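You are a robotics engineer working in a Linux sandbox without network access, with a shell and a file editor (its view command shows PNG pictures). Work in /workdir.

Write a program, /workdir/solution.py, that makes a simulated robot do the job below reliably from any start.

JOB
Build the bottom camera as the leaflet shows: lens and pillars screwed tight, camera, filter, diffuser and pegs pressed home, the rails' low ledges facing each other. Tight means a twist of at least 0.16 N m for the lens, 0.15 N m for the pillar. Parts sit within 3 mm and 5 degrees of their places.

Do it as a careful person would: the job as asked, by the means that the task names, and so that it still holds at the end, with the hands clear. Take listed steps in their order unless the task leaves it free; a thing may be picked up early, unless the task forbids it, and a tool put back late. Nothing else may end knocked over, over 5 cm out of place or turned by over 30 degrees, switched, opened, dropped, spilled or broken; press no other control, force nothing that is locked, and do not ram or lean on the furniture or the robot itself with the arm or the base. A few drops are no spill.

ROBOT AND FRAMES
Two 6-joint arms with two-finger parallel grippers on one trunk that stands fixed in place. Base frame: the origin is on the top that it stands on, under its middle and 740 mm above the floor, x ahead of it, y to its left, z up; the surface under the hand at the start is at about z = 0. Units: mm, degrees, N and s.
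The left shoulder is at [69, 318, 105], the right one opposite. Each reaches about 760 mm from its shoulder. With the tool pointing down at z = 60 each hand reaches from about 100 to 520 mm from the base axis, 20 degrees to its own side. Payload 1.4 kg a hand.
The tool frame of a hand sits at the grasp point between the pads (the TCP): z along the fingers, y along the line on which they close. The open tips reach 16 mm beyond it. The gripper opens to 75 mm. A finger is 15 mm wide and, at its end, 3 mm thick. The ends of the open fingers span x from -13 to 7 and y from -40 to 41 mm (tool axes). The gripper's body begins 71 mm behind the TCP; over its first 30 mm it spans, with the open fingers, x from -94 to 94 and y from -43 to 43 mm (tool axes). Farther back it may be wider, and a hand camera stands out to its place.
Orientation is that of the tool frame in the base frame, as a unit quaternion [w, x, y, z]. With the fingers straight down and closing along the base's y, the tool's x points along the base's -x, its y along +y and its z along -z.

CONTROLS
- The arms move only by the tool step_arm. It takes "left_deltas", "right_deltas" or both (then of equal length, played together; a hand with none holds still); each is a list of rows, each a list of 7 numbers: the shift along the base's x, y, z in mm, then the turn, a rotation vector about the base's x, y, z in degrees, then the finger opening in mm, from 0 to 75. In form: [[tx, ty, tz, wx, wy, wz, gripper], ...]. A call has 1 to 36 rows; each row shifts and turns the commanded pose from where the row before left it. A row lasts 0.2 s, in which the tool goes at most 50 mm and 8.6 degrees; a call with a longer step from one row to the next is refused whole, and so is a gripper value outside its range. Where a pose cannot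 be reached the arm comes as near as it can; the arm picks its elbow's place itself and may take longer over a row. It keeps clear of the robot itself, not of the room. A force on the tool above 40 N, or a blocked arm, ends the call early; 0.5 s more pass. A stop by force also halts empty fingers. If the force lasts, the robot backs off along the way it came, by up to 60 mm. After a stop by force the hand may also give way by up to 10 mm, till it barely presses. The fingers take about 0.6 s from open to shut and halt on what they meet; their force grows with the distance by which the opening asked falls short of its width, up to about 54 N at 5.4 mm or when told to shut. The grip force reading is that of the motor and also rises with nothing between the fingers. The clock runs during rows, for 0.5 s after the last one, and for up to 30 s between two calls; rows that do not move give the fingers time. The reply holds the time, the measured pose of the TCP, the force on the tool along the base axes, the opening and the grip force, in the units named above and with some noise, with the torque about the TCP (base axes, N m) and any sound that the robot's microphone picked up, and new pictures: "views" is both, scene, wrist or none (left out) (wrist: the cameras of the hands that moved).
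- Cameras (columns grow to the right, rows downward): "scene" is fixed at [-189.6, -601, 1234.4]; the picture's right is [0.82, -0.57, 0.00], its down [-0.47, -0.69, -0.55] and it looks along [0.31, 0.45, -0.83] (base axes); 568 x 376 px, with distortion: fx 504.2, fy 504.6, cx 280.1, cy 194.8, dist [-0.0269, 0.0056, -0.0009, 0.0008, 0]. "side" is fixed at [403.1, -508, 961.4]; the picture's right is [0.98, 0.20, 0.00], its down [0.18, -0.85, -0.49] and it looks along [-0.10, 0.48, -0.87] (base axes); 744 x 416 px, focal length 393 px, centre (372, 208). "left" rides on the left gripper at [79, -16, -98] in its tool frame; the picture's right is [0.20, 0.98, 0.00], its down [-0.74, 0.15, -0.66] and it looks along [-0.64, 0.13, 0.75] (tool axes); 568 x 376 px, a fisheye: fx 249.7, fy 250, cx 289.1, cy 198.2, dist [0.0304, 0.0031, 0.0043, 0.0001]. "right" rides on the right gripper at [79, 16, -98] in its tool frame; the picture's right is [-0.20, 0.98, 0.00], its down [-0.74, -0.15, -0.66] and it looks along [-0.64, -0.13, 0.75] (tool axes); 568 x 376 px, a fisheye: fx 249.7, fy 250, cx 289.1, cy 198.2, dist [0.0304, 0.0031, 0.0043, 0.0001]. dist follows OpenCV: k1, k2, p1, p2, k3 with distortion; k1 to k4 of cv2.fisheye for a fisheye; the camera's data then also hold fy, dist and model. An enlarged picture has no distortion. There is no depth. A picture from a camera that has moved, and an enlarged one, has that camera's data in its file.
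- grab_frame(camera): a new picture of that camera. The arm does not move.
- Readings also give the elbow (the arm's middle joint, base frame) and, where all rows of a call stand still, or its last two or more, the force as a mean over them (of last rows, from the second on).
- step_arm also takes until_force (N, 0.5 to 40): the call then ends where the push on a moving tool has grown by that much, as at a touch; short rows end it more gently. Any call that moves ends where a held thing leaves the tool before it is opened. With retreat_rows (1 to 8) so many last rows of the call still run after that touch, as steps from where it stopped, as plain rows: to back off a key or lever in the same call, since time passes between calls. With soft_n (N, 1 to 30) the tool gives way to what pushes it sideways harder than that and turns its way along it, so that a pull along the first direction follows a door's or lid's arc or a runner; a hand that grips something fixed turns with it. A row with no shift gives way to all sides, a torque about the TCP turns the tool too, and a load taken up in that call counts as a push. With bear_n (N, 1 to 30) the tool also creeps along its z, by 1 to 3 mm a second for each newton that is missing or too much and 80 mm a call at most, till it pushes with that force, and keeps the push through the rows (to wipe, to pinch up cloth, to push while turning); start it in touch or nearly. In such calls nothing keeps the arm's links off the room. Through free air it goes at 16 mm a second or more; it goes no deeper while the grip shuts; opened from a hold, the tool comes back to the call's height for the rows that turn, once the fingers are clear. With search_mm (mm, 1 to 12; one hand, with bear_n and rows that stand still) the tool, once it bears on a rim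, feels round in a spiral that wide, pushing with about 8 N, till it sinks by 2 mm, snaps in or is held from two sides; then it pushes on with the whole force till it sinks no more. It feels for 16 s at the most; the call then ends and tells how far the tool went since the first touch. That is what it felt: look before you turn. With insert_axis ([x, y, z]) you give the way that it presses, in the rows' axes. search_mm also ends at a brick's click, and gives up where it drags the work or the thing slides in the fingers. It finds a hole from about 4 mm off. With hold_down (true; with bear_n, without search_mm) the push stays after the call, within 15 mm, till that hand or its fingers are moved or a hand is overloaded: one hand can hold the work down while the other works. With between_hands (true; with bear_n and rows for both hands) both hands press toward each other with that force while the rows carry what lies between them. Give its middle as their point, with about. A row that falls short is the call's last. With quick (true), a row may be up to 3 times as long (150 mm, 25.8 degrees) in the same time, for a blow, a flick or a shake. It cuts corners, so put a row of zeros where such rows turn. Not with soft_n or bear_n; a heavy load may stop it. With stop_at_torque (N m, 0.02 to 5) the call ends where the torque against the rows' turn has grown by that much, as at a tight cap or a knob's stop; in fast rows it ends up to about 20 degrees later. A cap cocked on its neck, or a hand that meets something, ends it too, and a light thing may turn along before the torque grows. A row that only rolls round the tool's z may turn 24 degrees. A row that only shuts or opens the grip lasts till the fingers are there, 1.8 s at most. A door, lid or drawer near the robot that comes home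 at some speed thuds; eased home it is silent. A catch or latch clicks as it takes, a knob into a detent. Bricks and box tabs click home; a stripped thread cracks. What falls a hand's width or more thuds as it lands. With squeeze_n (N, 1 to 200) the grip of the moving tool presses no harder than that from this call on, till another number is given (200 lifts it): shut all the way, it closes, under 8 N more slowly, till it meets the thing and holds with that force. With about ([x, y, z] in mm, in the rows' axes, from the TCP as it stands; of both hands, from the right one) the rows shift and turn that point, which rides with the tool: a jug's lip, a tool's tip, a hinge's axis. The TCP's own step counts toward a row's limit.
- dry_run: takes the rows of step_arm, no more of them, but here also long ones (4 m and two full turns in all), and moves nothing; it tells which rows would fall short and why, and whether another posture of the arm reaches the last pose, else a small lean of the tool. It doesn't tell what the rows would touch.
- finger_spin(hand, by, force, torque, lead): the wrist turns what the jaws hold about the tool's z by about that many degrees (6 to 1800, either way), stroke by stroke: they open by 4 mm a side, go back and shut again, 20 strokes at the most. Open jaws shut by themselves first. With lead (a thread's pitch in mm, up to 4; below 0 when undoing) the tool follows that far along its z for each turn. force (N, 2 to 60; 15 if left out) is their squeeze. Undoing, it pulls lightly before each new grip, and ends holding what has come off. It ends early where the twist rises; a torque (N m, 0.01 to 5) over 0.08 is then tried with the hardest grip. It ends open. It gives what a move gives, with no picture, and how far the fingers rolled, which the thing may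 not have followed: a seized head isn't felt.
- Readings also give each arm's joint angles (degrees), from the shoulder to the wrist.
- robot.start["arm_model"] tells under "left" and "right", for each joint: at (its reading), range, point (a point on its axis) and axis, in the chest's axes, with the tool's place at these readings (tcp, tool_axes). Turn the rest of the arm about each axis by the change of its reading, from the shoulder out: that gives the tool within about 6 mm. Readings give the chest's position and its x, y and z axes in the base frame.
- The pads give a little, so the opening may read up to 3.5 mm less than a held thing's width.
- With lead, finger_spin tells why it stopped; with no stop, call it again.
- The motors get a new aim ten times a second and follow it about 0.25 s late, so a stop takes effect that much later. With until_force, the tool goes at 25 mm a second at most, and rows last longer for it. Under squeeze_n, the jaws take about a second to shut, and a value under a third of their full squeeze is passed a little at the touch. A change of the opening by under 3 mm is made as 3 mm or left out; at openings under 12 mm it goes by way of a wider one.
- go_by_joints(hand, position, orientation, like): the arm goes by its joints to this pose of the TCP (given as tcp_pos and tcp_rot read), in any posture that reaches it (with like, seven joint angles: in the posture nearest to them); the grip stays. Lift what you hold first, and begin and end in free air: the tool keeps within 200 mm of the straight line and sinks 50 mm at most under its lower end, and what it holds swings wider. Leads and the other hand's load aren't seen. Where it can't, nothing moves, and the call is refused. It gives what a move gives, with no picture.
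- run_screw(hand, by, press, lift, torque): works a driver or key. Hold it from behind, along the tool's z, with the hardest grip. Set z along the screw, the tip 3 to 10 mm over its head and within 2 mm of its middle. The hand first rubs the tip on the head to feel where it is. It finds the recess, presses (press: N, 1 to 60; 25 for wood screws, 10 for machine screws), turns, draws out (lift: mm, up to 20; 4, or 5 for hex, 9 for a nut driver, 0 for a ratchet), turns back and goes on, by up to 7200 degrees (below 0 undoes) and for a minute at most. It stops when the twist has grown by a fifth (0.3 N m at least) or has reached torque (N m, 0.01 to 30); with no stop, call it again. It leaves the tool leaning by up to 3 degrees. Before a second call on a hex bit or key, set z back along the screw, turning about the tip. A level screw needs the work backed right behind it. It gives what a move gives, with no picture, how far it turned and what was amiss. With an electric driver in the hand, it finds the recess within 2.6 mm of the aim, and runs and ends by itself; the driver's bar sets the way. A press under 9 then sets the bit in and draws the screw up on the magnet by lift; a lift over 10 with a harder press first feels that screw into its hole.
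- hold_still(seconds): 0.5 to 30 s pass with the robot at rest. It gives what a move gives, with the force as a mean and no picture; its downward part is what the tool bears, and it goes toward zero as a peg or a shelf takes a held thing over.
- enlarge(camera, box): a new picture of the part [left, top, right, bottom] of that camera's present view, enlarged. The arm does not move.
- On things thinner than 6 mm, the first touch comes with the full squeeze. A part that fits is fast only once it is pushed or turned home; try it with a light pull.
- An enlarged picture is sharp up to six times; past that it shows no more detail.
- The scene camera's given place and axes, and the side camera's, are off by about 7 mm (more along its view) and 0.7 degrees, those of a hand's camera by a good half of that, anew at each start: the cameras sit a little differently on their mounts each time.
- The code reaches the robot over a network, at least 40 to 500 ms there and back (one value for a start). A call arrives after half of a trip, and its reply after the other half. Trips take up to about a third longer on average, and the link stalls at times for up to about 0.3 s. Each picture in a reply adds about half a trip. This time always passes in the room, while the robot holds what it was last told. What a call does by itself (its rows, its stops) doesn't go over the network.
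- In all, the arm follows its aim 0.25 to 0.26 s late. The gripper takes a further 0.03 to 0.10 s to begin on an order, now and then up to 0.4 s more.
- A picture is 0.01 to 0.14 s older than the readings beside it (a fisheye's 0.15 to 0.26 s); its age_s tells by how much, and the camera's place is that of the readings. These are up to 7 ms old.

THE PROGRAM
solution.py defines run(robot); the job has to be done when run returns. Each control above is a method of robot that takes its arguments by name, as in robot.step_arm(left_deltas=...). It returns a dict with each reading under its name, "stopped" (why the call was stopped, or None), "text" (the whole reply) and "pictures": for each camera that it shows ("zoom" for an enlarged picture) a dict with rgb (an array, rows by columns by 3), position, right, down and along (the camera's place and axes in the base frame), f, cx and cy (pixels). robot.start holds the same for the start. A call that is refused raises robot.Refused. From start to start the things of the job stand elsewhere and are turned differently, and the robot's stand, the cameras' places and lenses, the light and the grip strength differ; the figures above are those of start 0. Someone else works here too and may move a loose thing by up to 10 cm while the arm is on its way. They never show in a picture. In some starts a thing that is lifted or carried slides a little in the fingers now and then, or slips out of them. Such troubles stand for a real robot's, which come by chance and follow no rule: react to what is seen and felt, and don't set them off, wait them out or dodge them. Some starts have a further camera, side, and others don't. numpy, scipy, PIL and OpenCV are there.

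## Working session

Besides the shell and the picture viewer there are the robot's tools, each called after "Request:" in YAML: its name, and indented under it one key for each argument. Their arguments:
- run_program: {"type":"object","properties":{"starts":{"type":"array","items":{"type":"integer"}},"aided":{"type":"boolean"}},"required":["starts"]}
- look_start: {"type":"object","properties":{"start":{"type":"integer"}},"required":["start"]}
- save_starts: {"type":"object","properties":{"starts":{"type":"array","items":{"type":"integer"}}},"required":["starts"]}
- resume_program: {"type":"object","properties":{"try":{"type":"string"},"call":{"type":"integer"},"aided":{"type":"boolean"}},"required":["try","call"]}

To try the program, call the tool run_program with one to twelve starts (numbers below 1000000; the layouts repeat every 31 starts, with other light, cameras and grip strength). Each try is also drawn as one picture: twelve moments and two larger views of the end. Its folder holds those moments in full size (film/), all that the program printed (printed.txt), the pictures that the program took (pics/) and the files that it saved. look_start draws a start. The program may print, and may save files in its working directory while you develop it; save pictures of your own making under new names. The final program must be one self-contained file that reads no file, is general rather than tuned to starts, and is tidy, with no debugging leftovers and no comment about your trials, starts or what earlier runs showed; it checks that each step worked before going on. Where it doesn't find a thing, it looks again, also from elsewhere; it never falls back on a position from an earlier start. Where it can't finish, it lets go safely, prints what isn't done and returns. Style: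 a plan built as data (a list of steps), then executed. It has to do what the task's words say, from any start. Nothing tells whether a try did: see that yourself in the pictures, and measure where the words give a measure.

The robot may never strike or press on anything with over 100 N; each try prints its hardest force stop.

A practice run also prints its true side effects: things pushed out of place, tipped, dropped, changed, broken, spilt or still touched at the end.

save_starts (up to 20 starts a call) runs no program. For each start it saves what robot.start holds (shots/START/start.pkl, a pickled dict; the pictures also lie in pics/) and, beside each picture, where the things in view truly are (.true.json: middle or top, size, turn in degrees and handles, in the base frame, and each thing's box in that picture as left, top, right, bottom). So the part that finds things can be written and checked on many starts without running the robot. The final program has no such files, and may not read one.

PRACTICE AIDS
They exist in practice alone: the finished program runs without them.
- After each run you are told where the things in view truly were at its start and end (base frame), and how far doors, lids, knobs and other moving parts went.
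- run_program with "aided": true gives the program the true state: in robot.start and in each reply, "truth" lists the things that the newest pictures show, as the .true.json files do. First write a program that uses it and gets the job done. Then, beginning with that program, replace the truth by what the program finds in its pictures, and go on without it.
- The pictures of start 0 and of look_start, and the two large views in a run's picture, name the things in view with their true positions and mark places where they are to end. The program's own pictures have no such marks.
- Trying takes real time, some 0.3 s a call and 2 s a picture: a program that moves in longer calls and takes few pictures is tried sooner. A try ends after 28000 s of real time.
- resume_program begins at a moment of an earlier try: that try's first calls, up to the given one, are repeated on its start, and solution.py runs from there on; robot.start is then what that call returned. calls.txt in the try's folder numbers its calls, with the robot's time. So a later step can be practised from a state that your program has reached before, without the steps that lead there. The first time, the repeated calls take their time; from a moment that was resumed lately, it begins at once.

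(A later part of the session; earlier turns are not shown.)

View /workdir/runs/043_start102/film.png

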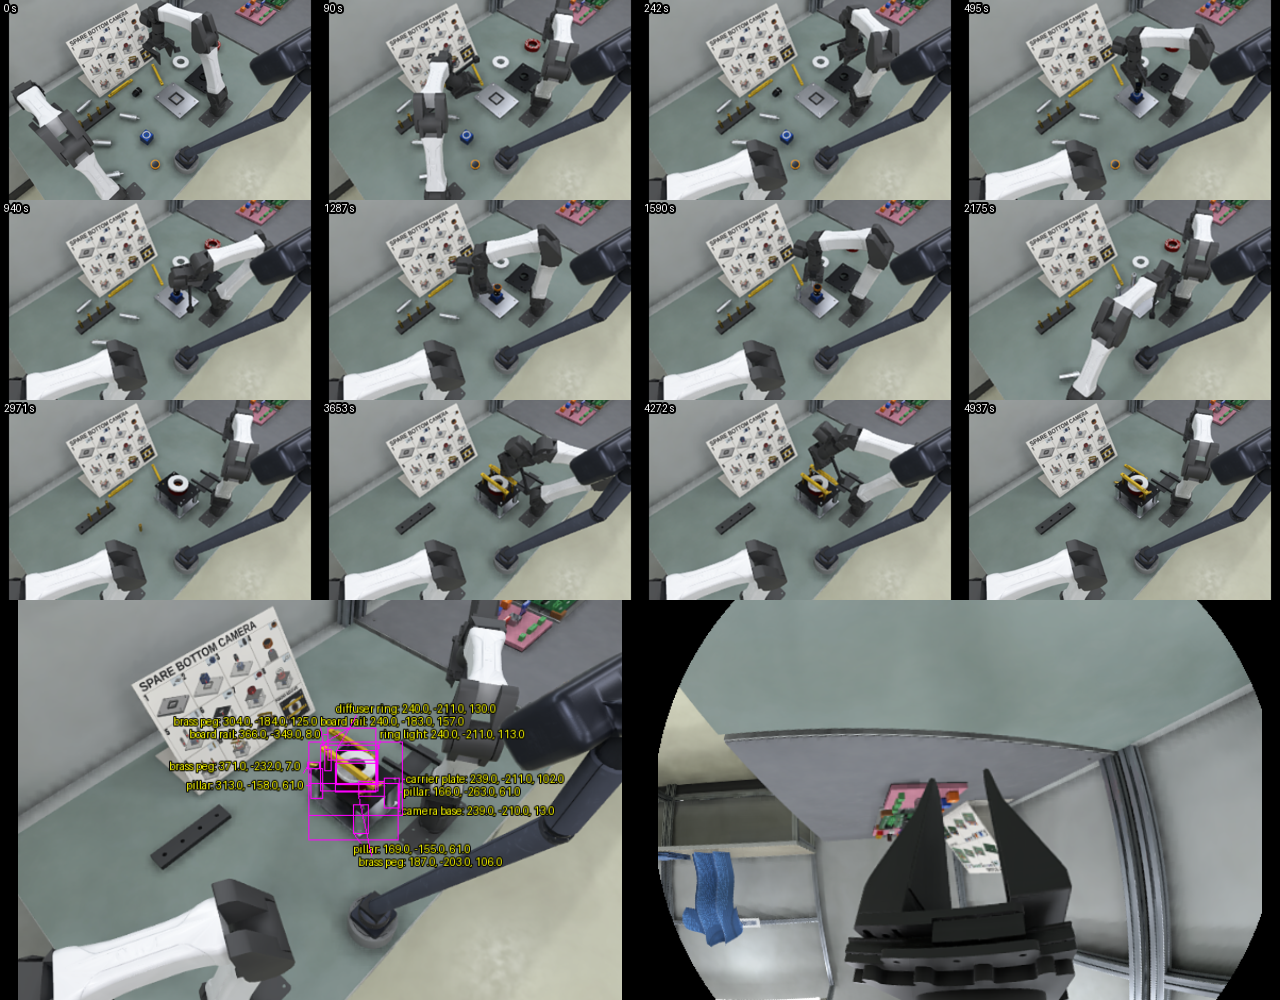

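View /workdir/runs/043_start100/film.png

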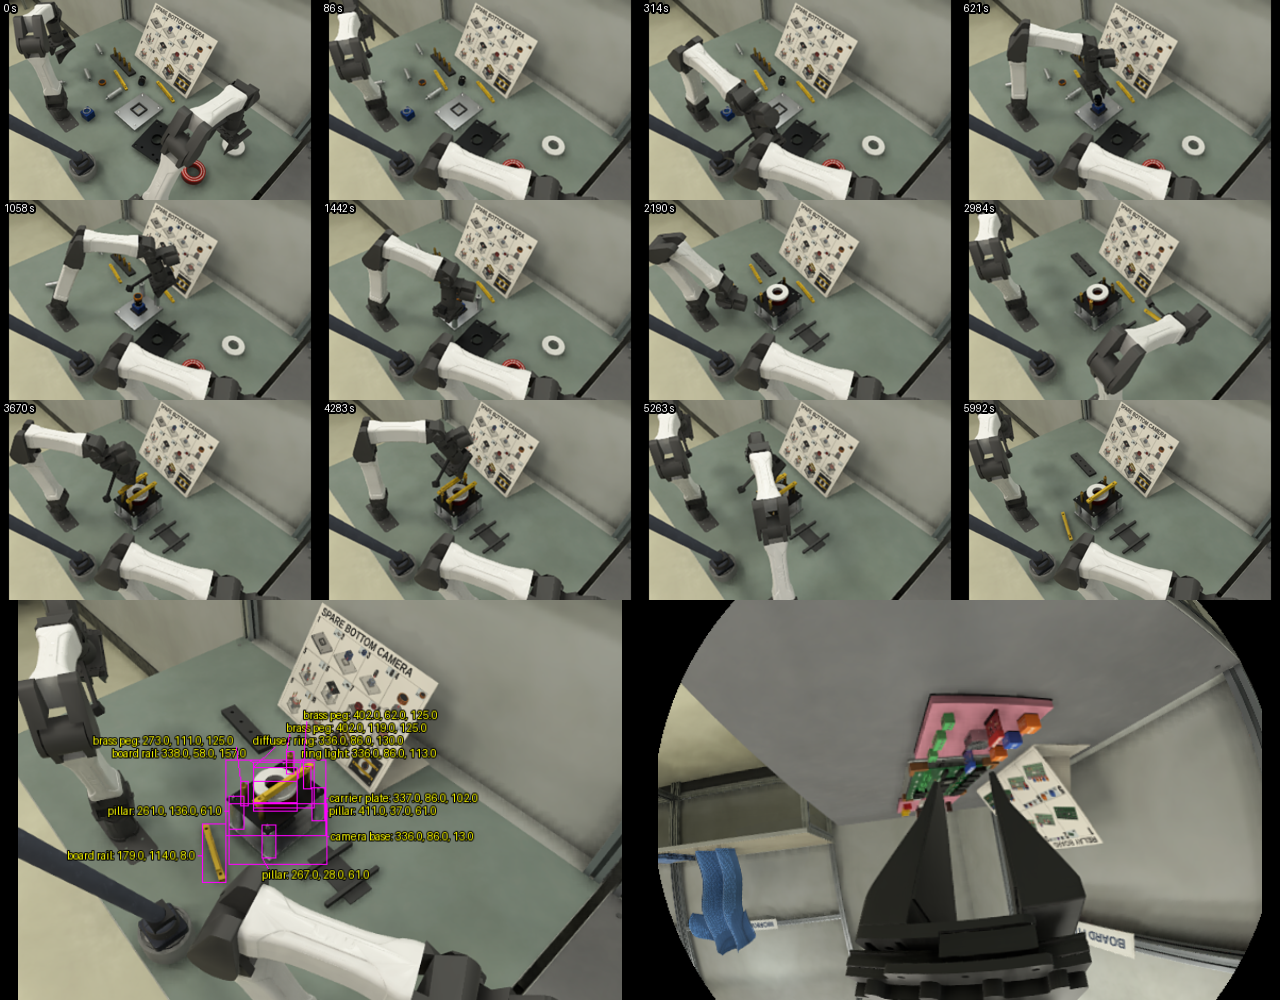

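```bash
cd /workdir/dev; cat src/90_mount*; cat src/5_parts*
```

```text
# ---------------------------------------------------------------- mounting

@dataclass(eq=False)
class Step:
    """One part's place in the assembly, and how it is fixed there."""
    kind: Kind
    on: Kind            # what carries it
    place: np.ndarray   # its final pose on that
    free: float         # from this height above its place on, it touches nothing
    seat: float = 0     # at this height it rests before it is fixed
    fix: object = None
    thread: float = 0   # degrees from the start of its thread to the end
    squeezes: tuple = ()    # grips to run it down, and to tighten it: one that slips past tight
    leeway: list = STRAIGHT     # how far from straight it may be put on

    def place_for(self, part, support):
        """Of the places that look the same, the one that a part is turned least from."""
        places = self.place @ part.kind.turns
        return places[(inv(support.pose @ places) @ part.pose)[:, 0, 0].argmax()]

    def misfit(self, part, support):
        """How far a part is from its place: to the side, above it, and by the turn."""
        T = inv(support.pose @ self.place_for(part, support)) @ part.pose
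        return norm(T[:2, 3]), T[2, 3], lean(T) if part.kind.symmetry == ROUND else norm(twist(T)[3:])

    def is_seated(self, part, support, skew=0):
        aside, above, angle = self.misfit(part, support)
        return aside < 4 and -3 < above < self.seat + 2.5 and angle < 4 + skew

    def note_seated(self, part, support):
        part.reset(raised(self.place_for(part, support), self.seat), (0.4, 0.4, 0.5, 0.4, 0.4, 0.5), support)


# Where a part is tried if it doesn't go into its seat: along the tool's x and y, and turned.
ASIDES = [(0, 0, 0), (0, 0, 0), (2, 0, 0), (-2, 0, 0), (0, 2, 0), (0, -2, 0), (0, 0, 1.3), (0, 0, -1.3),
          *((2.5 * a, 2.5 * b, 0) for a, b in CORNERS), (4.5, 0, 0), (-4.5, 0, 0)]
STROKE_STEP = 7.5
STROKE_TURNS = turned(EZ, -np.arange(0, 720, STROKE_STEP))
LOOSE, TIGHT = 0.13, 0.29   # twists read at the wrist, whose own friction adds about 0.08 N m


def see_assembly(cell, arm, part):
    """Looks at a mounted part, or else at what is under it, and tells whether any of them shows."""
    return part and (cell.look(arm, part) or see_assembly(cell, arm, part.parent))


def lower_in(cell, arm, step, support):
    """Lowers the held part into its seat; where it doesn't sink, tries a little to the side."""
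    part = arm.held
    turn = easiest_turn(cell, arm, part, arm.grasp, support.pose @ step.place, step.leeway)

    def target(height, aside=ASIDES[0]):
        T = raised(support.pose @ step.place @ turned(EZ, aside[2]) @ turn, height) @ inv(part.value)
        return pose(aside[0] * np.cross(EZ, T[:3, 1]) + aside[1] * T[:3, 1]) @ T

    def hover():
        cell.make_room(arm)
        cell.travel(arm, arm.solve(target(step.free + 18)))

    hover()
    if not see_assembly(cell, arm, support):
        locate(cell, cell.the(BASE))
        hover()
    see(cell, arm, part, support)
    for aside in ASIDES:
        home_in(cell, arm, lambda: target(step.free + 6, aside), part.value[:3, 3], [part, support], 0.8)
        cell.robot.rel(part, support.pose @ step.place @ turn, 'hover')
        arm.glide(target(step.seat, aside), 3, rest=0)
        arm.glide(target(step.seat, aside), 3, push=part.kind.weight + 3)
        part.loosen((0.7, 0.2, 0.7, 0.5, 1, 0.5))
        see(cell, arm, part, support)
        cell.robot.rel(part, support.pose @ step.place @ turn, 'down')
        # A peg sinks too little to see whether it is in its hole, so it stays in the hand until it snaps.
        if step.is_seated(part, support, lean(turn)) and (part.kind is not PEG or bear_down(cell, arm, step.seat)):
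            step.note_seated(part, support)
            arm.held = None
            return
        arm.glide(target(step.free + 7, aside), 4)
    raise Trouble(f"the {part.kind.name} doesn't go into its seat")


def ease_open(arm):
    """Lets go of a fixed part without ever pulling at it; a light pull undoes a press fit."""
    arm.follow([arm.angles], 8, rest=0, push=3)
    arm.set_grip(arm.grasp.opening)


def bear_down(cell, arm, way, forces=(10, 16, 22, 27, 31, 34)):
    """Pushes ever harder until a snap is heard, and tells whether it was.

    Then it eases off, straight up but for the way that the part has sunk."""
    posture, sunk, loose = arm.angles.copy(), arm.solve(raised(arm.pose, -way)), cell.loose
    if not loose:
        return True
    for force in forces:
        arm.follow([posture], 5, push=force)
        arm.robot.p('   PUSH', force, arm.reading('force'), arm.pose[:3, 3], cell.loose)
        if cell.loose < loose:
            break
    arm.follow([sunk], 5, push=min(force - 5, 12))
    arm.robot.p('   EASED', arm.reading('force'), arm.pose[:3, 3], cell.loose)
    return cell.loose < loose


def press_top(cell, arm, part):
    """Presses on a part with the fingertips; the open hand is round the part before, and over it after."""
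    height, opening = part.kind.top
    around = inv(part.pose) @ arm.pose
    tips = around.copy()
    tips[:3, 3] = height * EZ - tips[:3, :3] @ (1, 0, 14)
    arm.glide(raised(part.pose @ pose((0, 0, tips[2, 3] - around[2, 3])) @ around, 10), 8)
    arm.set_grip(opening)
    see(cell, arm, part)
    home_in(cell, arm, lambda: raised(part.pose @ tips, 7), 14 * EZ, [part], 1.2, rise=6, tries=4)
    arm.glide(part.pose @ tips, 3)
    bear_down(cell, arm, 0, (16, 24, 31, 36, 40))
    arm.glide(raised(part.pose @ tips, 8), 6)


def press(cell, arm, part, step):
    """Presses a part home in the grip, and if it doesn't snap so, on its top where that is free."""
    snapped = bear_down(cell, arm, part.value[2, 3] - step.place[2, 3])
    arm.set_grip(arm.grasp.opening)
    part.value[2, 3] = step.place[2, 3]
    is_covered = any(other.parent and other.middle[2] > part.middle[2] for other in cell.parts)
    if not snapped and part.kind.top and not is_covered:
        press_top(cell, arm, part)


def arcs(cell, arm, part, grasp):
    """The unbroken runs of clockwise turns through which a hand can keep a grasp.

    Each comes with its worth, and with the turn at which the hand best comes down on the part."""
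    tools = part.pose @ STROKE_TURNS @ grasp.tool
    angles = arm.solve(tools)
    slack, slack_above = arm.linkage.slack(angles), arm.linkage.slack(arm.solve(clear_of(tools)))
    near, far = arm.gaps(np.nan_to_num(angles), cell.obstacles(arm, [part], alone=True), grasp.opening)
    for worth, good in ((1, (slack > 5) & (near > 3) & (far > 8)), (0.6, (slack > 3) & (near > 2) & (far > 3))):
        for run in np.split(np.arange(len(good)), np.flatnonzero(np.diff(good)) + 1):
            if good[run[0]] and len(run) > 2:
                entry = run[np.argmax(slack_above[run].clip(None, 4) - np.abs(run - run.mean()) / 10)]
                ease = (1 if grasp.mounts else 0.6) * (1 if grasp is arm.grasp or slack_above[entry] > -1 else 0.3)
                yield worth * (len(run) - 1) * ease * 0.8 ** grasp.cost, run, entry


def sweep(arm, part, start, end, **options):
    """Takes the hand round a part's axis, from one of the STROKE_TURNS to another."""
    turns = STROKE_TURNS[np.linspace(start, end, abs(end - start) + 1).round().astype(int)]
    arm.follow(arm.solve(part.pose @ turns @ arm.grasp.tool), 45, **options)


def screw(cell, arm, part, step):
    """Turns a part home, stroke by stroke, with a grip that slips once it is tight."""
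    ease_open(arm)
    choices = [(worth * (1 + 0.15 * (hand is arm) + 0.1 * (grasp is arm.grasp)), hand, grasp, arc, entry)
               for hand in cell.arms for grasp in part.kind.grasps if lean(grasp.tool) > 115
               for worth, arc, entry in arcs(cell, hand, part, grasp)]
    if not choices:
        raise Trouble(f"the {part.kind.name} can't be turned")
    _, hand, grasp, arc, entry = max(choices, key=lambda choice: choice[0])
    cell.robot.p('   ARC', hand.side, round(180 - lean(grasp.tool)), len(arc))
    first, middle, (light, firm), to_go = arc[0], arc[len(arc) // 2], step.squeezes, step.thread
    if hand is arm and grasp is arm.grasp:
        at = arc[norm(arm.solve(part.pose @ STROKE_TURNS[arc] @ grasp.tool) - arm.angles, axis=1).argmin()]
    else:
        draw_back(arm)
        arm, at = hand, entry
        approach(cell, arm, part, grasp, STROKE_TURNS[at])
    felt = 0
    while to_go > -700:
        testing = to_go <= 0 or felt > TIGHT
        start = max(first, middle - 4) if testing else first
        sweep(arm, part, at, start, rest=1)
        see(cell, arm, part, part.parent)
        home_in(cell, arm, lambda: part.pose @ STROKE_TURNS[start] @ grasp.tool, 8 * EZ,
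                [part, part.parent], 1.5, rise=5, tries=3)
        cell.robot.p('   ', to_go, cell.robot.tr(part), cell.robot.tr(part.parent))
        at = min(arc[-1], start + (8 if testing else max(int(to_go / STROKE_STEP) + 2, 8)))
        shut(arm, part, grasp, firm if testing else light)
        sweep(arm, part, start, at, rest=3, push=8 if testing else 4, gently=True)
        felt = arm.reading("wrist_torque")[2]
        arm.robot.p('   STROKE', at - start, felt, arm.reading('force'), cell.loose)
        ease_open(arm)
        to_go -= (at - start) * STROKE_STEP
        if (testing or to_go <= 0) and felt > TIGHT:
            part.value[2, 3] = step.place[2, 3]
            return arm
        if testing and felt > LOOSE:
            firm = min(1.2 * firm, 55)
        part.value[2, 3] = step.place[2, 3] + step.seat * max(0, to_go / step.thread)
        part.loosen((0, 0, 0.5, 0, 0, 0))
    raise Trouble(f"the {part.kind.name} doesn't get tight")


def mount(cell, step, part, support):
    """Brings a part to its seat, or takes hold of it there, fixes it, and looks at the result."""
    if part.parent not in cell.arms and step.is_seated(part, support):
        if part.parent is not support:
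            step.note_seated(part, support)
        if not step.fix:
            return
        _, arm, grasp = best_hold(cell, part, [grasp for grasp in part.kind.grasps if grasp.mounts])
        if not arm:
            raise Trouble(f"the {part.kind.name} can't be held in its seat")
        approach(cell, arm, part, grasp, easiest_turn(cell, arm, part, grasp, part.pose))
        shut(arm, part, grasp)
    else:
        arm = fetch(cell, part, support.pose @ step.place, step.leeway)
        lower_in(cell, arm, step, support)
    if step.fix:
        arm = step.fix(cell, arm, part, step) or arm
    draw_back(arm)
    part.loosen((1, 1, 1.5, 1, 1, 1))
    see(cell, arm, part, support)
    cell.robot.rel(part, support.pose @ step.place, 'END')
    aside, above, angle = step.misfit(part, support)
    if np.hypot(aside, above) > 3 or angle > 4:
        raise Trouble(f"the {part.kind.name} doesn't sit in its place")


def recover(cell):
    """Brings the hands into free air after a trouble; a hand keeps what it still holds."""
    for arm in cell.arms:
        if arm.grasp:
            arm.grasp.cost += 0.5
            arm.shunned = np.vstack([arm.shunned, arm.angles])
        if arm.held:
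            arm.set_grip(0)
            if arm.is_empty():
                arm.held.lose()
                arm.held = None
        with suppress(Trouble, cell.robot.Refused):
            if arm.held and arm.pose[2, 3] < 200:
                arm.glide(raised(arm.pose, 15))
            elif arm.grasp and arm.pose[2, 3] < 200:
                ease_open(arm)
                draw_back(arm)
        arm.grasp = arm.held and arm.grasp
        arm.renew_aim()


def persist(cell, step, part, attempts):
    """Mounts a part, trying again after a trouble, and tells whether that worked."""
    for attempt in range(attempts):
        try:
            if attempt and not isinstance(part.parent, Arm):
                locate(cell, part)
            mount(cell, step, part, cell.the(step.on))
            return True
        except (Trouble, cell.robot.Refused) as trouble:
            print(f"{step.kind.name}: {trouble}")
            cell.robot.p('TROUBLE', trouble)
            recover(cell)
    return False


def carry_out(cell, step, mounted):
    """Does a step with a part that is not yet mounted, then presses again whatever has come loose."""
    part = min((part for part in cell.parts if part.kind is step.kind and part not in mounted),
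               key=lambda part: best_hold(cell, part, part.kind.grasps, part.kind.skews)[0])
    cell.loose += step.fix is press
    if not persist(cell, step, part, ATTEMPTS):
        raise Trouble(f"giving up on the {step.kind.name}")
    mounted[part] = step
    for suspect in 2 * list(reversed(mounted)):
        if cell.loose and mounted[suspect].fix is press:
            persist(cell, mounted[suspect], suspect, 2)
    if cell.loose:
        print(f"After the {step.kind.name}, a press fit was not heard to snap home; it may be loose.")
        cell.loose = 0


def let_go(cell):
    """Sets down what a hand still holds, and takes both hands clear of the work."""
    for arm in cell.arms:
        for _ in range(5):
            with suppress(Trouble):
                if arm.held:
                    put_aside(cell, arm, arm.held.kind.stands)
        cell.park(arm)


# ---------------------------------------------------------------- the job

ATTEMPTS = 16
PEG_LEAN = [turned(EY, 1)]      # pushed home in the fingers, a peg tips back by this much
STOCK = {PLATE: 1, FULL_HOLDER: 1, LIGHT: 1, DIFFUSER: 1, RAIL: 2, CAMERA: 1, FILTER: 1, LENS: 1, PILLAR: 4}
PLAN = [
    Step(CAMERA, BASE, pose((0, 0, 14)), 9.5, 1.2, press),
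    Step(LENS, CAMERA, pose((0, 0, 41)), 4, 3.3, screw, 1440, (9, 25)),
    Step(FILTER, LENS, pose((0, 0, 40)), 8, 1.2, press),
    *(Step(PILLAR, BASE, pose((72 * a, 54 * b, 14)), 12, 5, screw, 1440, (32, 32)) for a, b in CORNERS),
    Step(PLATE, BASE, pose((0, 0, 94)), 13),
    Step(LIGHT, PLATE, pose((0, 0, 6)), 10),
    Step(DIFFUSER, LIGHT, pose((0, 0, 22)), 6, 1.2, press),
    *(Step(PEG, PLATE, pose((64 * a, 28 * b, -2)), 8, 4.5, press, leeway=PEG_LEAN) for a, b in CORNERS),
    *(Step(RAIL, PLATE, turned(EZ, side) @ pose((0, 28, 56)), 9, leeway=RAIL.skews) for side in (0, 180)),
]


def run(robot):
    cell, mounted = Cell(robot), {}
    try:
        survey(cell, STOCK)
        for step in PLAN:
            carry_out(cell, step, mounted)
    except (Trouble, robot.Refused) as trouble:
        print(f"Stopped: {trouble}. Not mounted:", ", ".join(step.kind.name for step in PLAN[len(mounted):]))
        with suppress(Trouble, robot.Refused):
            recover(cell)
    with suppress(Trouble, robot.Refused):
        let_go(cell)
# ---------------------------------------------------------------- parts

STRAIGHT = (pose(),)
SPARE_COST = 10


@dataclass(eq=False)
class Grasp:
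    tool: np.ndarray    # the tool's pose in the part's frame
    width: float
    cost: float
    mounts: bool        # whether the part can be mounted while held so
    play: float = 13    # how much wider than the part the fingers open
    lay: object = None  # for a spare grasp, the pose in which the part is let go again

    @property
    def opening(self):
        return self.width + self.play


def grasps(centre, width, tilts, depth=6, yaws=(0,), mount_tilt=30, cost=0):
    """Grasps that close on centre, depth beyond the TCP, leaning about the closing line."""
    return [Grasp(pose(centre) @ turned(EZ, yaw) @ turned(EY, 180 - tilt) @ pose((0, 0, -depth)),
                  width, cost + min(abs(tilt), abs(abs(tilt) - 90)) / 30, abs(tilt) <= mount_tilt)
            for yaw in yaws for tilt in tilts]


def collar_grasps():
    """Grasps of the plate, the better the more of the base the hand's camera sees past its edge."""
    found = grasps((0, 0, 12), 50, UPRIGHT_TILTS + (38,), 11, range(0, 180, 15))
    for grasp in found:
        overhang = (np.abs(apply(grasp.tool, np.array([79, 0, -98]))[:2]) - (84, 66)).max()
        grasp.cost += np.clip(15 - overhang, 0, 20) / 10
    return found


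def spares(found, turn, lay):
    """Grasps, turned within the part's frame, that only serve to move it to where the usual ones fit."""
    return [Grasp(turn @ grasp.tool, grasp.width, grasp.cost + SPARE_COST, False, 7, lay) for grasp in found]


def righting_grasps(roll):
    """Grasps of a rail that has rolled over; let go at a lean, it drops back by a quarter turn."""
    side, lay = np.sin(np.radians(roll)).round(), turned(EX, roll - 58 * np.sign(roll))
    lay = raised(lay, 1 - apply(lay, rail_shape().corners())[:, 2].min())
    centres, width = ([(x, -5 * side, 4.5) for x in (-67, 67)], 10) if side else ([(x, 0, -2.5) for x in (-67, 67)], 14)
    return spares([grasp for centre in centres for grasp in grasps(centre, width, (0, 15, -15), 11.5, (0, 180))],
                  turned(EX, -roll), lay)


def skews(height, *angles):
    """Poses that lean both ways about a part's x axis, which is across the closing line."""
    return about(height * EZ, EX, (0, *angles, *np.negative(angles)))


def lying(radius):
    return pose((0, 0, radius), (0, 90, 0))


@dataclass(eq=False)
class Kind:
    name: str
    shape: Shape
    colour: tuple = ()  # least and greatest tints, see Scan
    symmetry: int = 2   # how many turns about z leave it the same; ROUND for any
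    weight: float = 0
    grasps: list = ()
    rests: list = STRAIGHT      # how it can lie on the table; the first is how it is laid out
    falls: list = ()    # how else it may come to rest after a fall
    rolls: list = STRAIGHT      # and rolled over how, looking much the same
    spares: list = ()
    top: tuple = ()     # height of the face that the fingertips press on, and their opening
    skews: list = STRAIGHT      # how far off it may lie for the closing fingers to put it straight
    marks: object = None        # points that show its colour as it stands, if not all of it does
    knurl: tuple = ()           # radius and heights of a knurled stretch that tells its ends apart
    detail: float = 3.3         # by how much, at the least, edges differ that tell its ends apart

    @property
    def turns(self):
        return turned(EZ, np.arange(self.symmetry) * 360 / self.symmetry)

    @property
    def stands(self):
        """The rests in which it touches the table, so that it can be set down in them."""
        return [rest for rest in self.rests if apply(rest, self.shape.corners())[:, 2].min() < 1]

    def resembles(self, other):
        lows, highs = zip(self.colour, other.colour)
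        return (np.max(lows, 0) < np.min(highs, 0)).all()

    def probes(self, rest):
        """The middle of a thing at rest, and from there points that show its colour and points round it."""
        middle = apply(rest, self.shape.centroid())
        body = apply(rest, self.shape.scatter()) - middle
        around = body * (1 + (32, 32, 0) / np.ptp(body, axis=0))
        beside = ~self.shape.hides(apply(inv(rest), 1e5 * EZ), apply(inv(rest), around + middle), 3)
        inside = body[:64] if self.marks is None or lean(rest) > 45 else self.marks - middle
        return middle, inside, around[beside][:64]

    def lookalikes(self, T, fallen=False):
        """A pose and those that are easily taken for it: end for end, crosswise, or rolled over."""
        if self.symmetry == ROUND and 45 < lean(T) < 135:
            return T @ about(self.shape.centroid(), EX, (0, 180))
        turns = turned(EZ, (0, 180 / self.symmetry) if self.symmetry <= 2 else (0,))
        ways = np.vstack([T @ roll @ turns for roll in (self.rolls if fallen else self.rolls[:1])])
        lowest = apply(ways, self.shape.corners())[..., 2].min(1)
        return raised(ways, lowest[0] - lowest)

    def is_usual(self, T):
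        return np.abs(lean(T)[..., None] - lean(np.array(self.rests))).min(-1) < 25


BARE = (-0.6, -0.035, -0.035), (0.3, 0.03, 0.03)
GREY = (-0.45, 0.03, 0.01), (1, 0.15, 0.15)
WHITE = (0.25, 0.03, -0.04), (1, 0.2, 0.15)
BLACK = (-3, -0.05, -0.05), (-0.65, 0.15, 0.15)
BLUE = (-3, -1, 0.22), (1, 0, 1.5)
RED = (-2, 0.3, -0.2), (1, 2, 0.15)
ORANGE = (-2, 0.25, -1.5), (1, 0.8, -0.08)
YELLOW = (-0.7, 0.12, -2), (1, 0.38, -0.5)
BRASS = (-2, 0.08, -0.9), (1, 0.34, -0.17)

ROUND = 24
UPRIGHT_TILTS = (0, 10, -10, 20, -20, 30, -30)
ANY_TILTS = UPRIGHT_TILTS + tuple(s * t for t in (40, 48, 55, 62, 75, 90, 105, 120) for s in (1, -1))
LYING_TILTS = tuple(s * t for t in (35, 50, 70, 90, 110, 130, 145) for s in (1, -1))
PEG_PLACES = [(x, 0, 6) for x in (-75, -25, 25, 75)]

BASE = Kind("base", base_shape(), GREY)
HOLDER = Kind("peg holder", holder_shape(), BLACK)
FULL_HOLDER = Kind("peg holder", holder_shape(PEG_PLACES), BRASS,
                   marks=np.vstack(apply(pose(PEG_PLACES), peg_shape().scatter()[:12])))
CAMERA = Kind("camera", camera_shape(), BLUE, 4, 1.5, grasps((0, 0, 24), 44, ANY_TILTS + (135, -135, 150, -150)),
              [pose(), lying(22), pose(45 * EZ, 180 * EX)], top=(45, 27),
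              rolls=[*about(20 * EZ, EX, (0, 90, 180, 270)), *about(20 * EZ, EY, (90, 270))])
LENS = Kind("lens", lens_shape(), BLACK, ROUND, 1, grasps((0, 0, 29), 34, ANY_TILTS, 7)
            + grasps((0, 0, 33), 34, (-44, -48), 9), [lying(17), pose()], [pose(7.5 * EZ, 38.7 * EY)],
            about(24 * EZ, EX, (0, 180)), top=(48, 23), skews=skews(29, 15, 30))
FILTER = Kind("filter", filter_shape(), ORANGE, ROUND, 0.2, grasps((0, 0, 7), 38, UPRIGHT_TILTS, 11), top=(12, 30))
PILLAR = Kind("pillar", pillar_shape(), GREY, ROUND, 1,
              grasps((0, 0, 66), 26, UPRIGHT_TILTS, 4) + grasps((0, 0, 54), 26, ANY_TILTS[7:], 9, mount_tilt=0)
              + grasps((0, 0, 54), 26, (40, 55, 75, 105, 125), 12.5, mount_tilt=0, cost=2),
              [lying(13), pose()], skews=skews(54, 15, 30), knurl=(13, 59, 75),
              marks=apply(turned(EZ, range(0, 360, 20)), np.array([(6.5, 0, 80), (10, 0, 80)])).reshape(-1, 3),
              spares=spares(grasps((0, 0, 15), 26, LYING_TILTS, 12) + grasps((0, 0, 89), 7, LYING_TILTS, 10, cost=1),
                            pose(), lying(13)))
PLATE = Kind("plate", plate_shape(), BLACK, 2, 2, collar_grasps(), [pose(12 * EZ), pose()])
LIGHT = Kind("ring light", light_shape(), RED, ROUND, 1.5, grasps((0, 36, 21), 20, UPRIGHT_TILTS, 8, (0, 180))
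             + grasps((0, 35, 24), 22, (38, 44, 50), 11, (0, 180)))
DIFFUSER = Kind("diffuser", diffuser_shape(), WHITE, ROUND, 0.5,
                grasps((0, 33.7, 13), 25, UPRIGHT_TILTS + (38, 43, 47), 12, (0, 180)), top=(16, 60))
PEG = Kind("peg", peg_shape(), BRASS, ROUND, 0.6, grasps((0, 0, 42), 14, UPRIGHT_TILTS + (40, -40), 6, mount_tilt=40)
           + grasps((0, 0, 42), 14, ANY_TILTS[9:], 12, mount_tilt=75, cost=1),
           [lying(7), pose()], skews=skews(42, 15, 30), detail=0.5,
           spares=spares(grasps((0, 33.5, 0), 68, (0,), 11, (0, 180)), turned(EX, 90), lying(7)))
RAIL = Kind("rail", rail_shape(), YELLOW, 1, 0.5,
            [grasp for x in (0, -42, 42) for z, tilts in ((8, UPRIGHT_TILTS), (11.5, (38,)))
             for grasp in grasps((x, 0, z), 14, tilts, 11, (0, 180), mount_tilt=40, cost=abs(x) / 25)],
            rolls=about(7.5 * EZ, EX, (0, 90, 180, 270)), skews=skews(3, 5, 10),
            spares=[grasp for roll in (90, -90, -180) for grasp in righting_grasps(roll)])


def resting(shift, turn):
    """Standard deviations for a thing that lies flat."""
    return shift, shift, 0.15, 0.15, 0.15, turn


def loosely(kind):
    """Standard deviations for a thing that has only been seen as a patch of colour."""
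    return (5, 5, 4, 3, 3, 5) if kind is PLATE else resting(10 if kind is FULL_HOLDER else 5, 7)


class Part(Unknown):
    """A thing whose pose is tracked: on the table, in a hand, or on the base."""

    def __init__(self, state, kind, T, sigma, parent=None):
        self.kind = kind
        super().__init__(state, T, sigma, parent)

    @property
    def shape(self):
        return self.kind.shape

    def spread(self, sigma):
        """In a hand the part turns about the pads, in a seat about its foot, else about its middle."""
        pivot = self.value[:3, 3] if self.parent else apply(self.value, self.shape.bounds()[0])
        pivot = 8 * EZ if isinstance(self.parent, Arm) else pivot
        root = adjoint(pose(pivot - self.value[:3, 3])) * sigma
        return root @ root.T

    def play(self):
        """By how much the part may move unseen, in steps: in a hand, on the assembly, or on the table."""
        if isinstance(self.parent, Arm):
            return [(4, 0.4, 4, 1.5, 9, 4), (7, 2, 7, 12, 20, 12)]
        return [(1.5, 1.5, 3, 2.5, 2.5, 3) if self.parent else resting(7, 9)]

    def lose(self):
        """Notes that the part has fallen, to somewhere below."""
        self.reset(pose(self.middle * (1, 1, 0)) @ self.kind.rests[0], resting(1, 1))

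    @property
    def middle(self):
        return apply(self.pose, self.shape.bounds()[0])

    def outline(self):
        return apply(self.pose, self.shape.corners())
```

```bash
cd /workdir; for s in 27 100 102 29; do echo == $s; cat runs/043_start$s/printed.txt | cut -c1-160 | head -70; wc -l runs/043_start$s/calls.txt; tail -1 runs/043_start$s/calls.txt | cut -c1-200; done; for s in 25 26 28 30 101 104 105 106; do wc -l runs/043_start$s/calls.txt; tail -1 runs/043_start$s/calls.txt | cut -c1-100; done
```

```text
== 27
diffuser: the diffuser is not where it was
rail: the arm was stopped: stopped in row 8 (left hand): the force on the tool passed its limit at 40 N (the readings are from after the stop); the commanded po
rail: the rail doesn't go into its seat
rail: the rail doesn't sit in its place
rail: the rail doesn't sit in its place
1555 runs/043_start27/calls.txt
1555 3479.8 s step_arm
== 100
peg: the arm was stopped: stopped in row 5 (left hand): the held thing left the tool; the commanded pose is now the measured one
rail: the rail is not where it was
rail: the rail is not between the fingers
rail: the rail has slid in the fingers
rail: the rail has slid in the fingers
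rail: the rail has slid in the fingers
rail: the rail has slid in the fingers
rail: the rail has slid in the fingers
rail: the rail has slid in the fingers
rail: the rail doesn't sit in its place
rail: the rail is not between the fingers
rail: the rail is not where it was
rail: the rail has slid in the fingers
rail: the rail has slid in the fingers
rail: the rail doesn't sit in its place
rail: the rail has slid in the fingers
rail: the rail doesn't go into its seat
rail: the rail has slid in the fingers
rail: the rail has slid in the fingers
rail: the rail doesn't go into its seat
rail: the rail doesn't go into its seat
rail: the rail doesn't go into its seat
rail: the rail doesn't go into its seat
rail: the rail doesn't go into its seat
rail: the place is out of reach
rail: the rail doesn't go into its seat
rail: the hand doesn't get to where it is sent
Stopped: giving up on the rail. Not mounted: rail
3390 runs/043_start100/calls.txt
3390 5992.1 s step_arm
== 102
filter: the filter has slid in the fingers
filter: the filter has slid in the fingers
filter: the filter has slid in the fingers
filter: the filter has slid in the fingers
filter: the filter has slid in the fingers
filter: the arm was stopped: short by 4.0 mm and 1.0 degrees
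peg: the arm was stopped: stopped in row 9 (left hand): the arm was blocked; the commanded pose is now the measured one
peg: the arm was stopped: stopped in row 10 (left hand): the arm was blocked; the commanded pose is now the measured one
peg: no free path
peg: no free path
peg: no free path
peg: the arm was stopped: stopped in row 9 (left hand): the arm was blocked; the commanded pose is now the measured one
rail: the arm was stopped: leant on something
rail: the rail has slid in the fingers
rail: the rail doesn't go into its seat
rail: the rail doesn't sit in its place
rail: the rail doesn't sit in its place
rail: the place is out of reach
rail: the place is out of reach
rail: the place is out of reach
rail: the place is out of reach
rail: the rail has slid in the fingers
rail: the rail doesn't sit in its place
rail: the rail doesn't go into its seat
rail: the rail doesn't go into its seat
rail: the rail doesn't go into its seat
rail: the rail doesn't sit in its place
rail: the rail doesn't go into its seat
Stopped: giving up on the rail. Not mounted: rail
2654 runs/043_start102/calls.txt
2654 4937.3 s step_arm
== 29
peg: the peg has slid in the fingers
peg: the peg has slid in the fingers
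peg: the arm was stopped: stopped in row 10 (left hand): the arm was blocked; the commanded pose is now the measured one
peg: the peg has slid in the fingers
rail: the rail has slid in the fingers
1274 runs/043_start29/calls.txt
1274 3008.8 s step_arm
1523 runs/043_start25/calls.txt
1523 2862.6 s step_arm
1305 runs/043_start26/calls.txt
1305 2738.6 s step_arm
1322 runs/043_start28/calls.txt
1322 2697.2 s step_arm
1452 runs/043_start30/calls.txt
1452 2892.1 s step_arm
1264 runs/043_start101/calls.txt
1264 2876.7 s step_arm
1409 runs/043_start104/calls.txt
1409 2887.3 s step_arm
1410 runs/043_start105/calls.txt
1410 3513.0 s step_arm
1479 runs/043_start106/calls.txt
1479 3065.1 s step_arm
```

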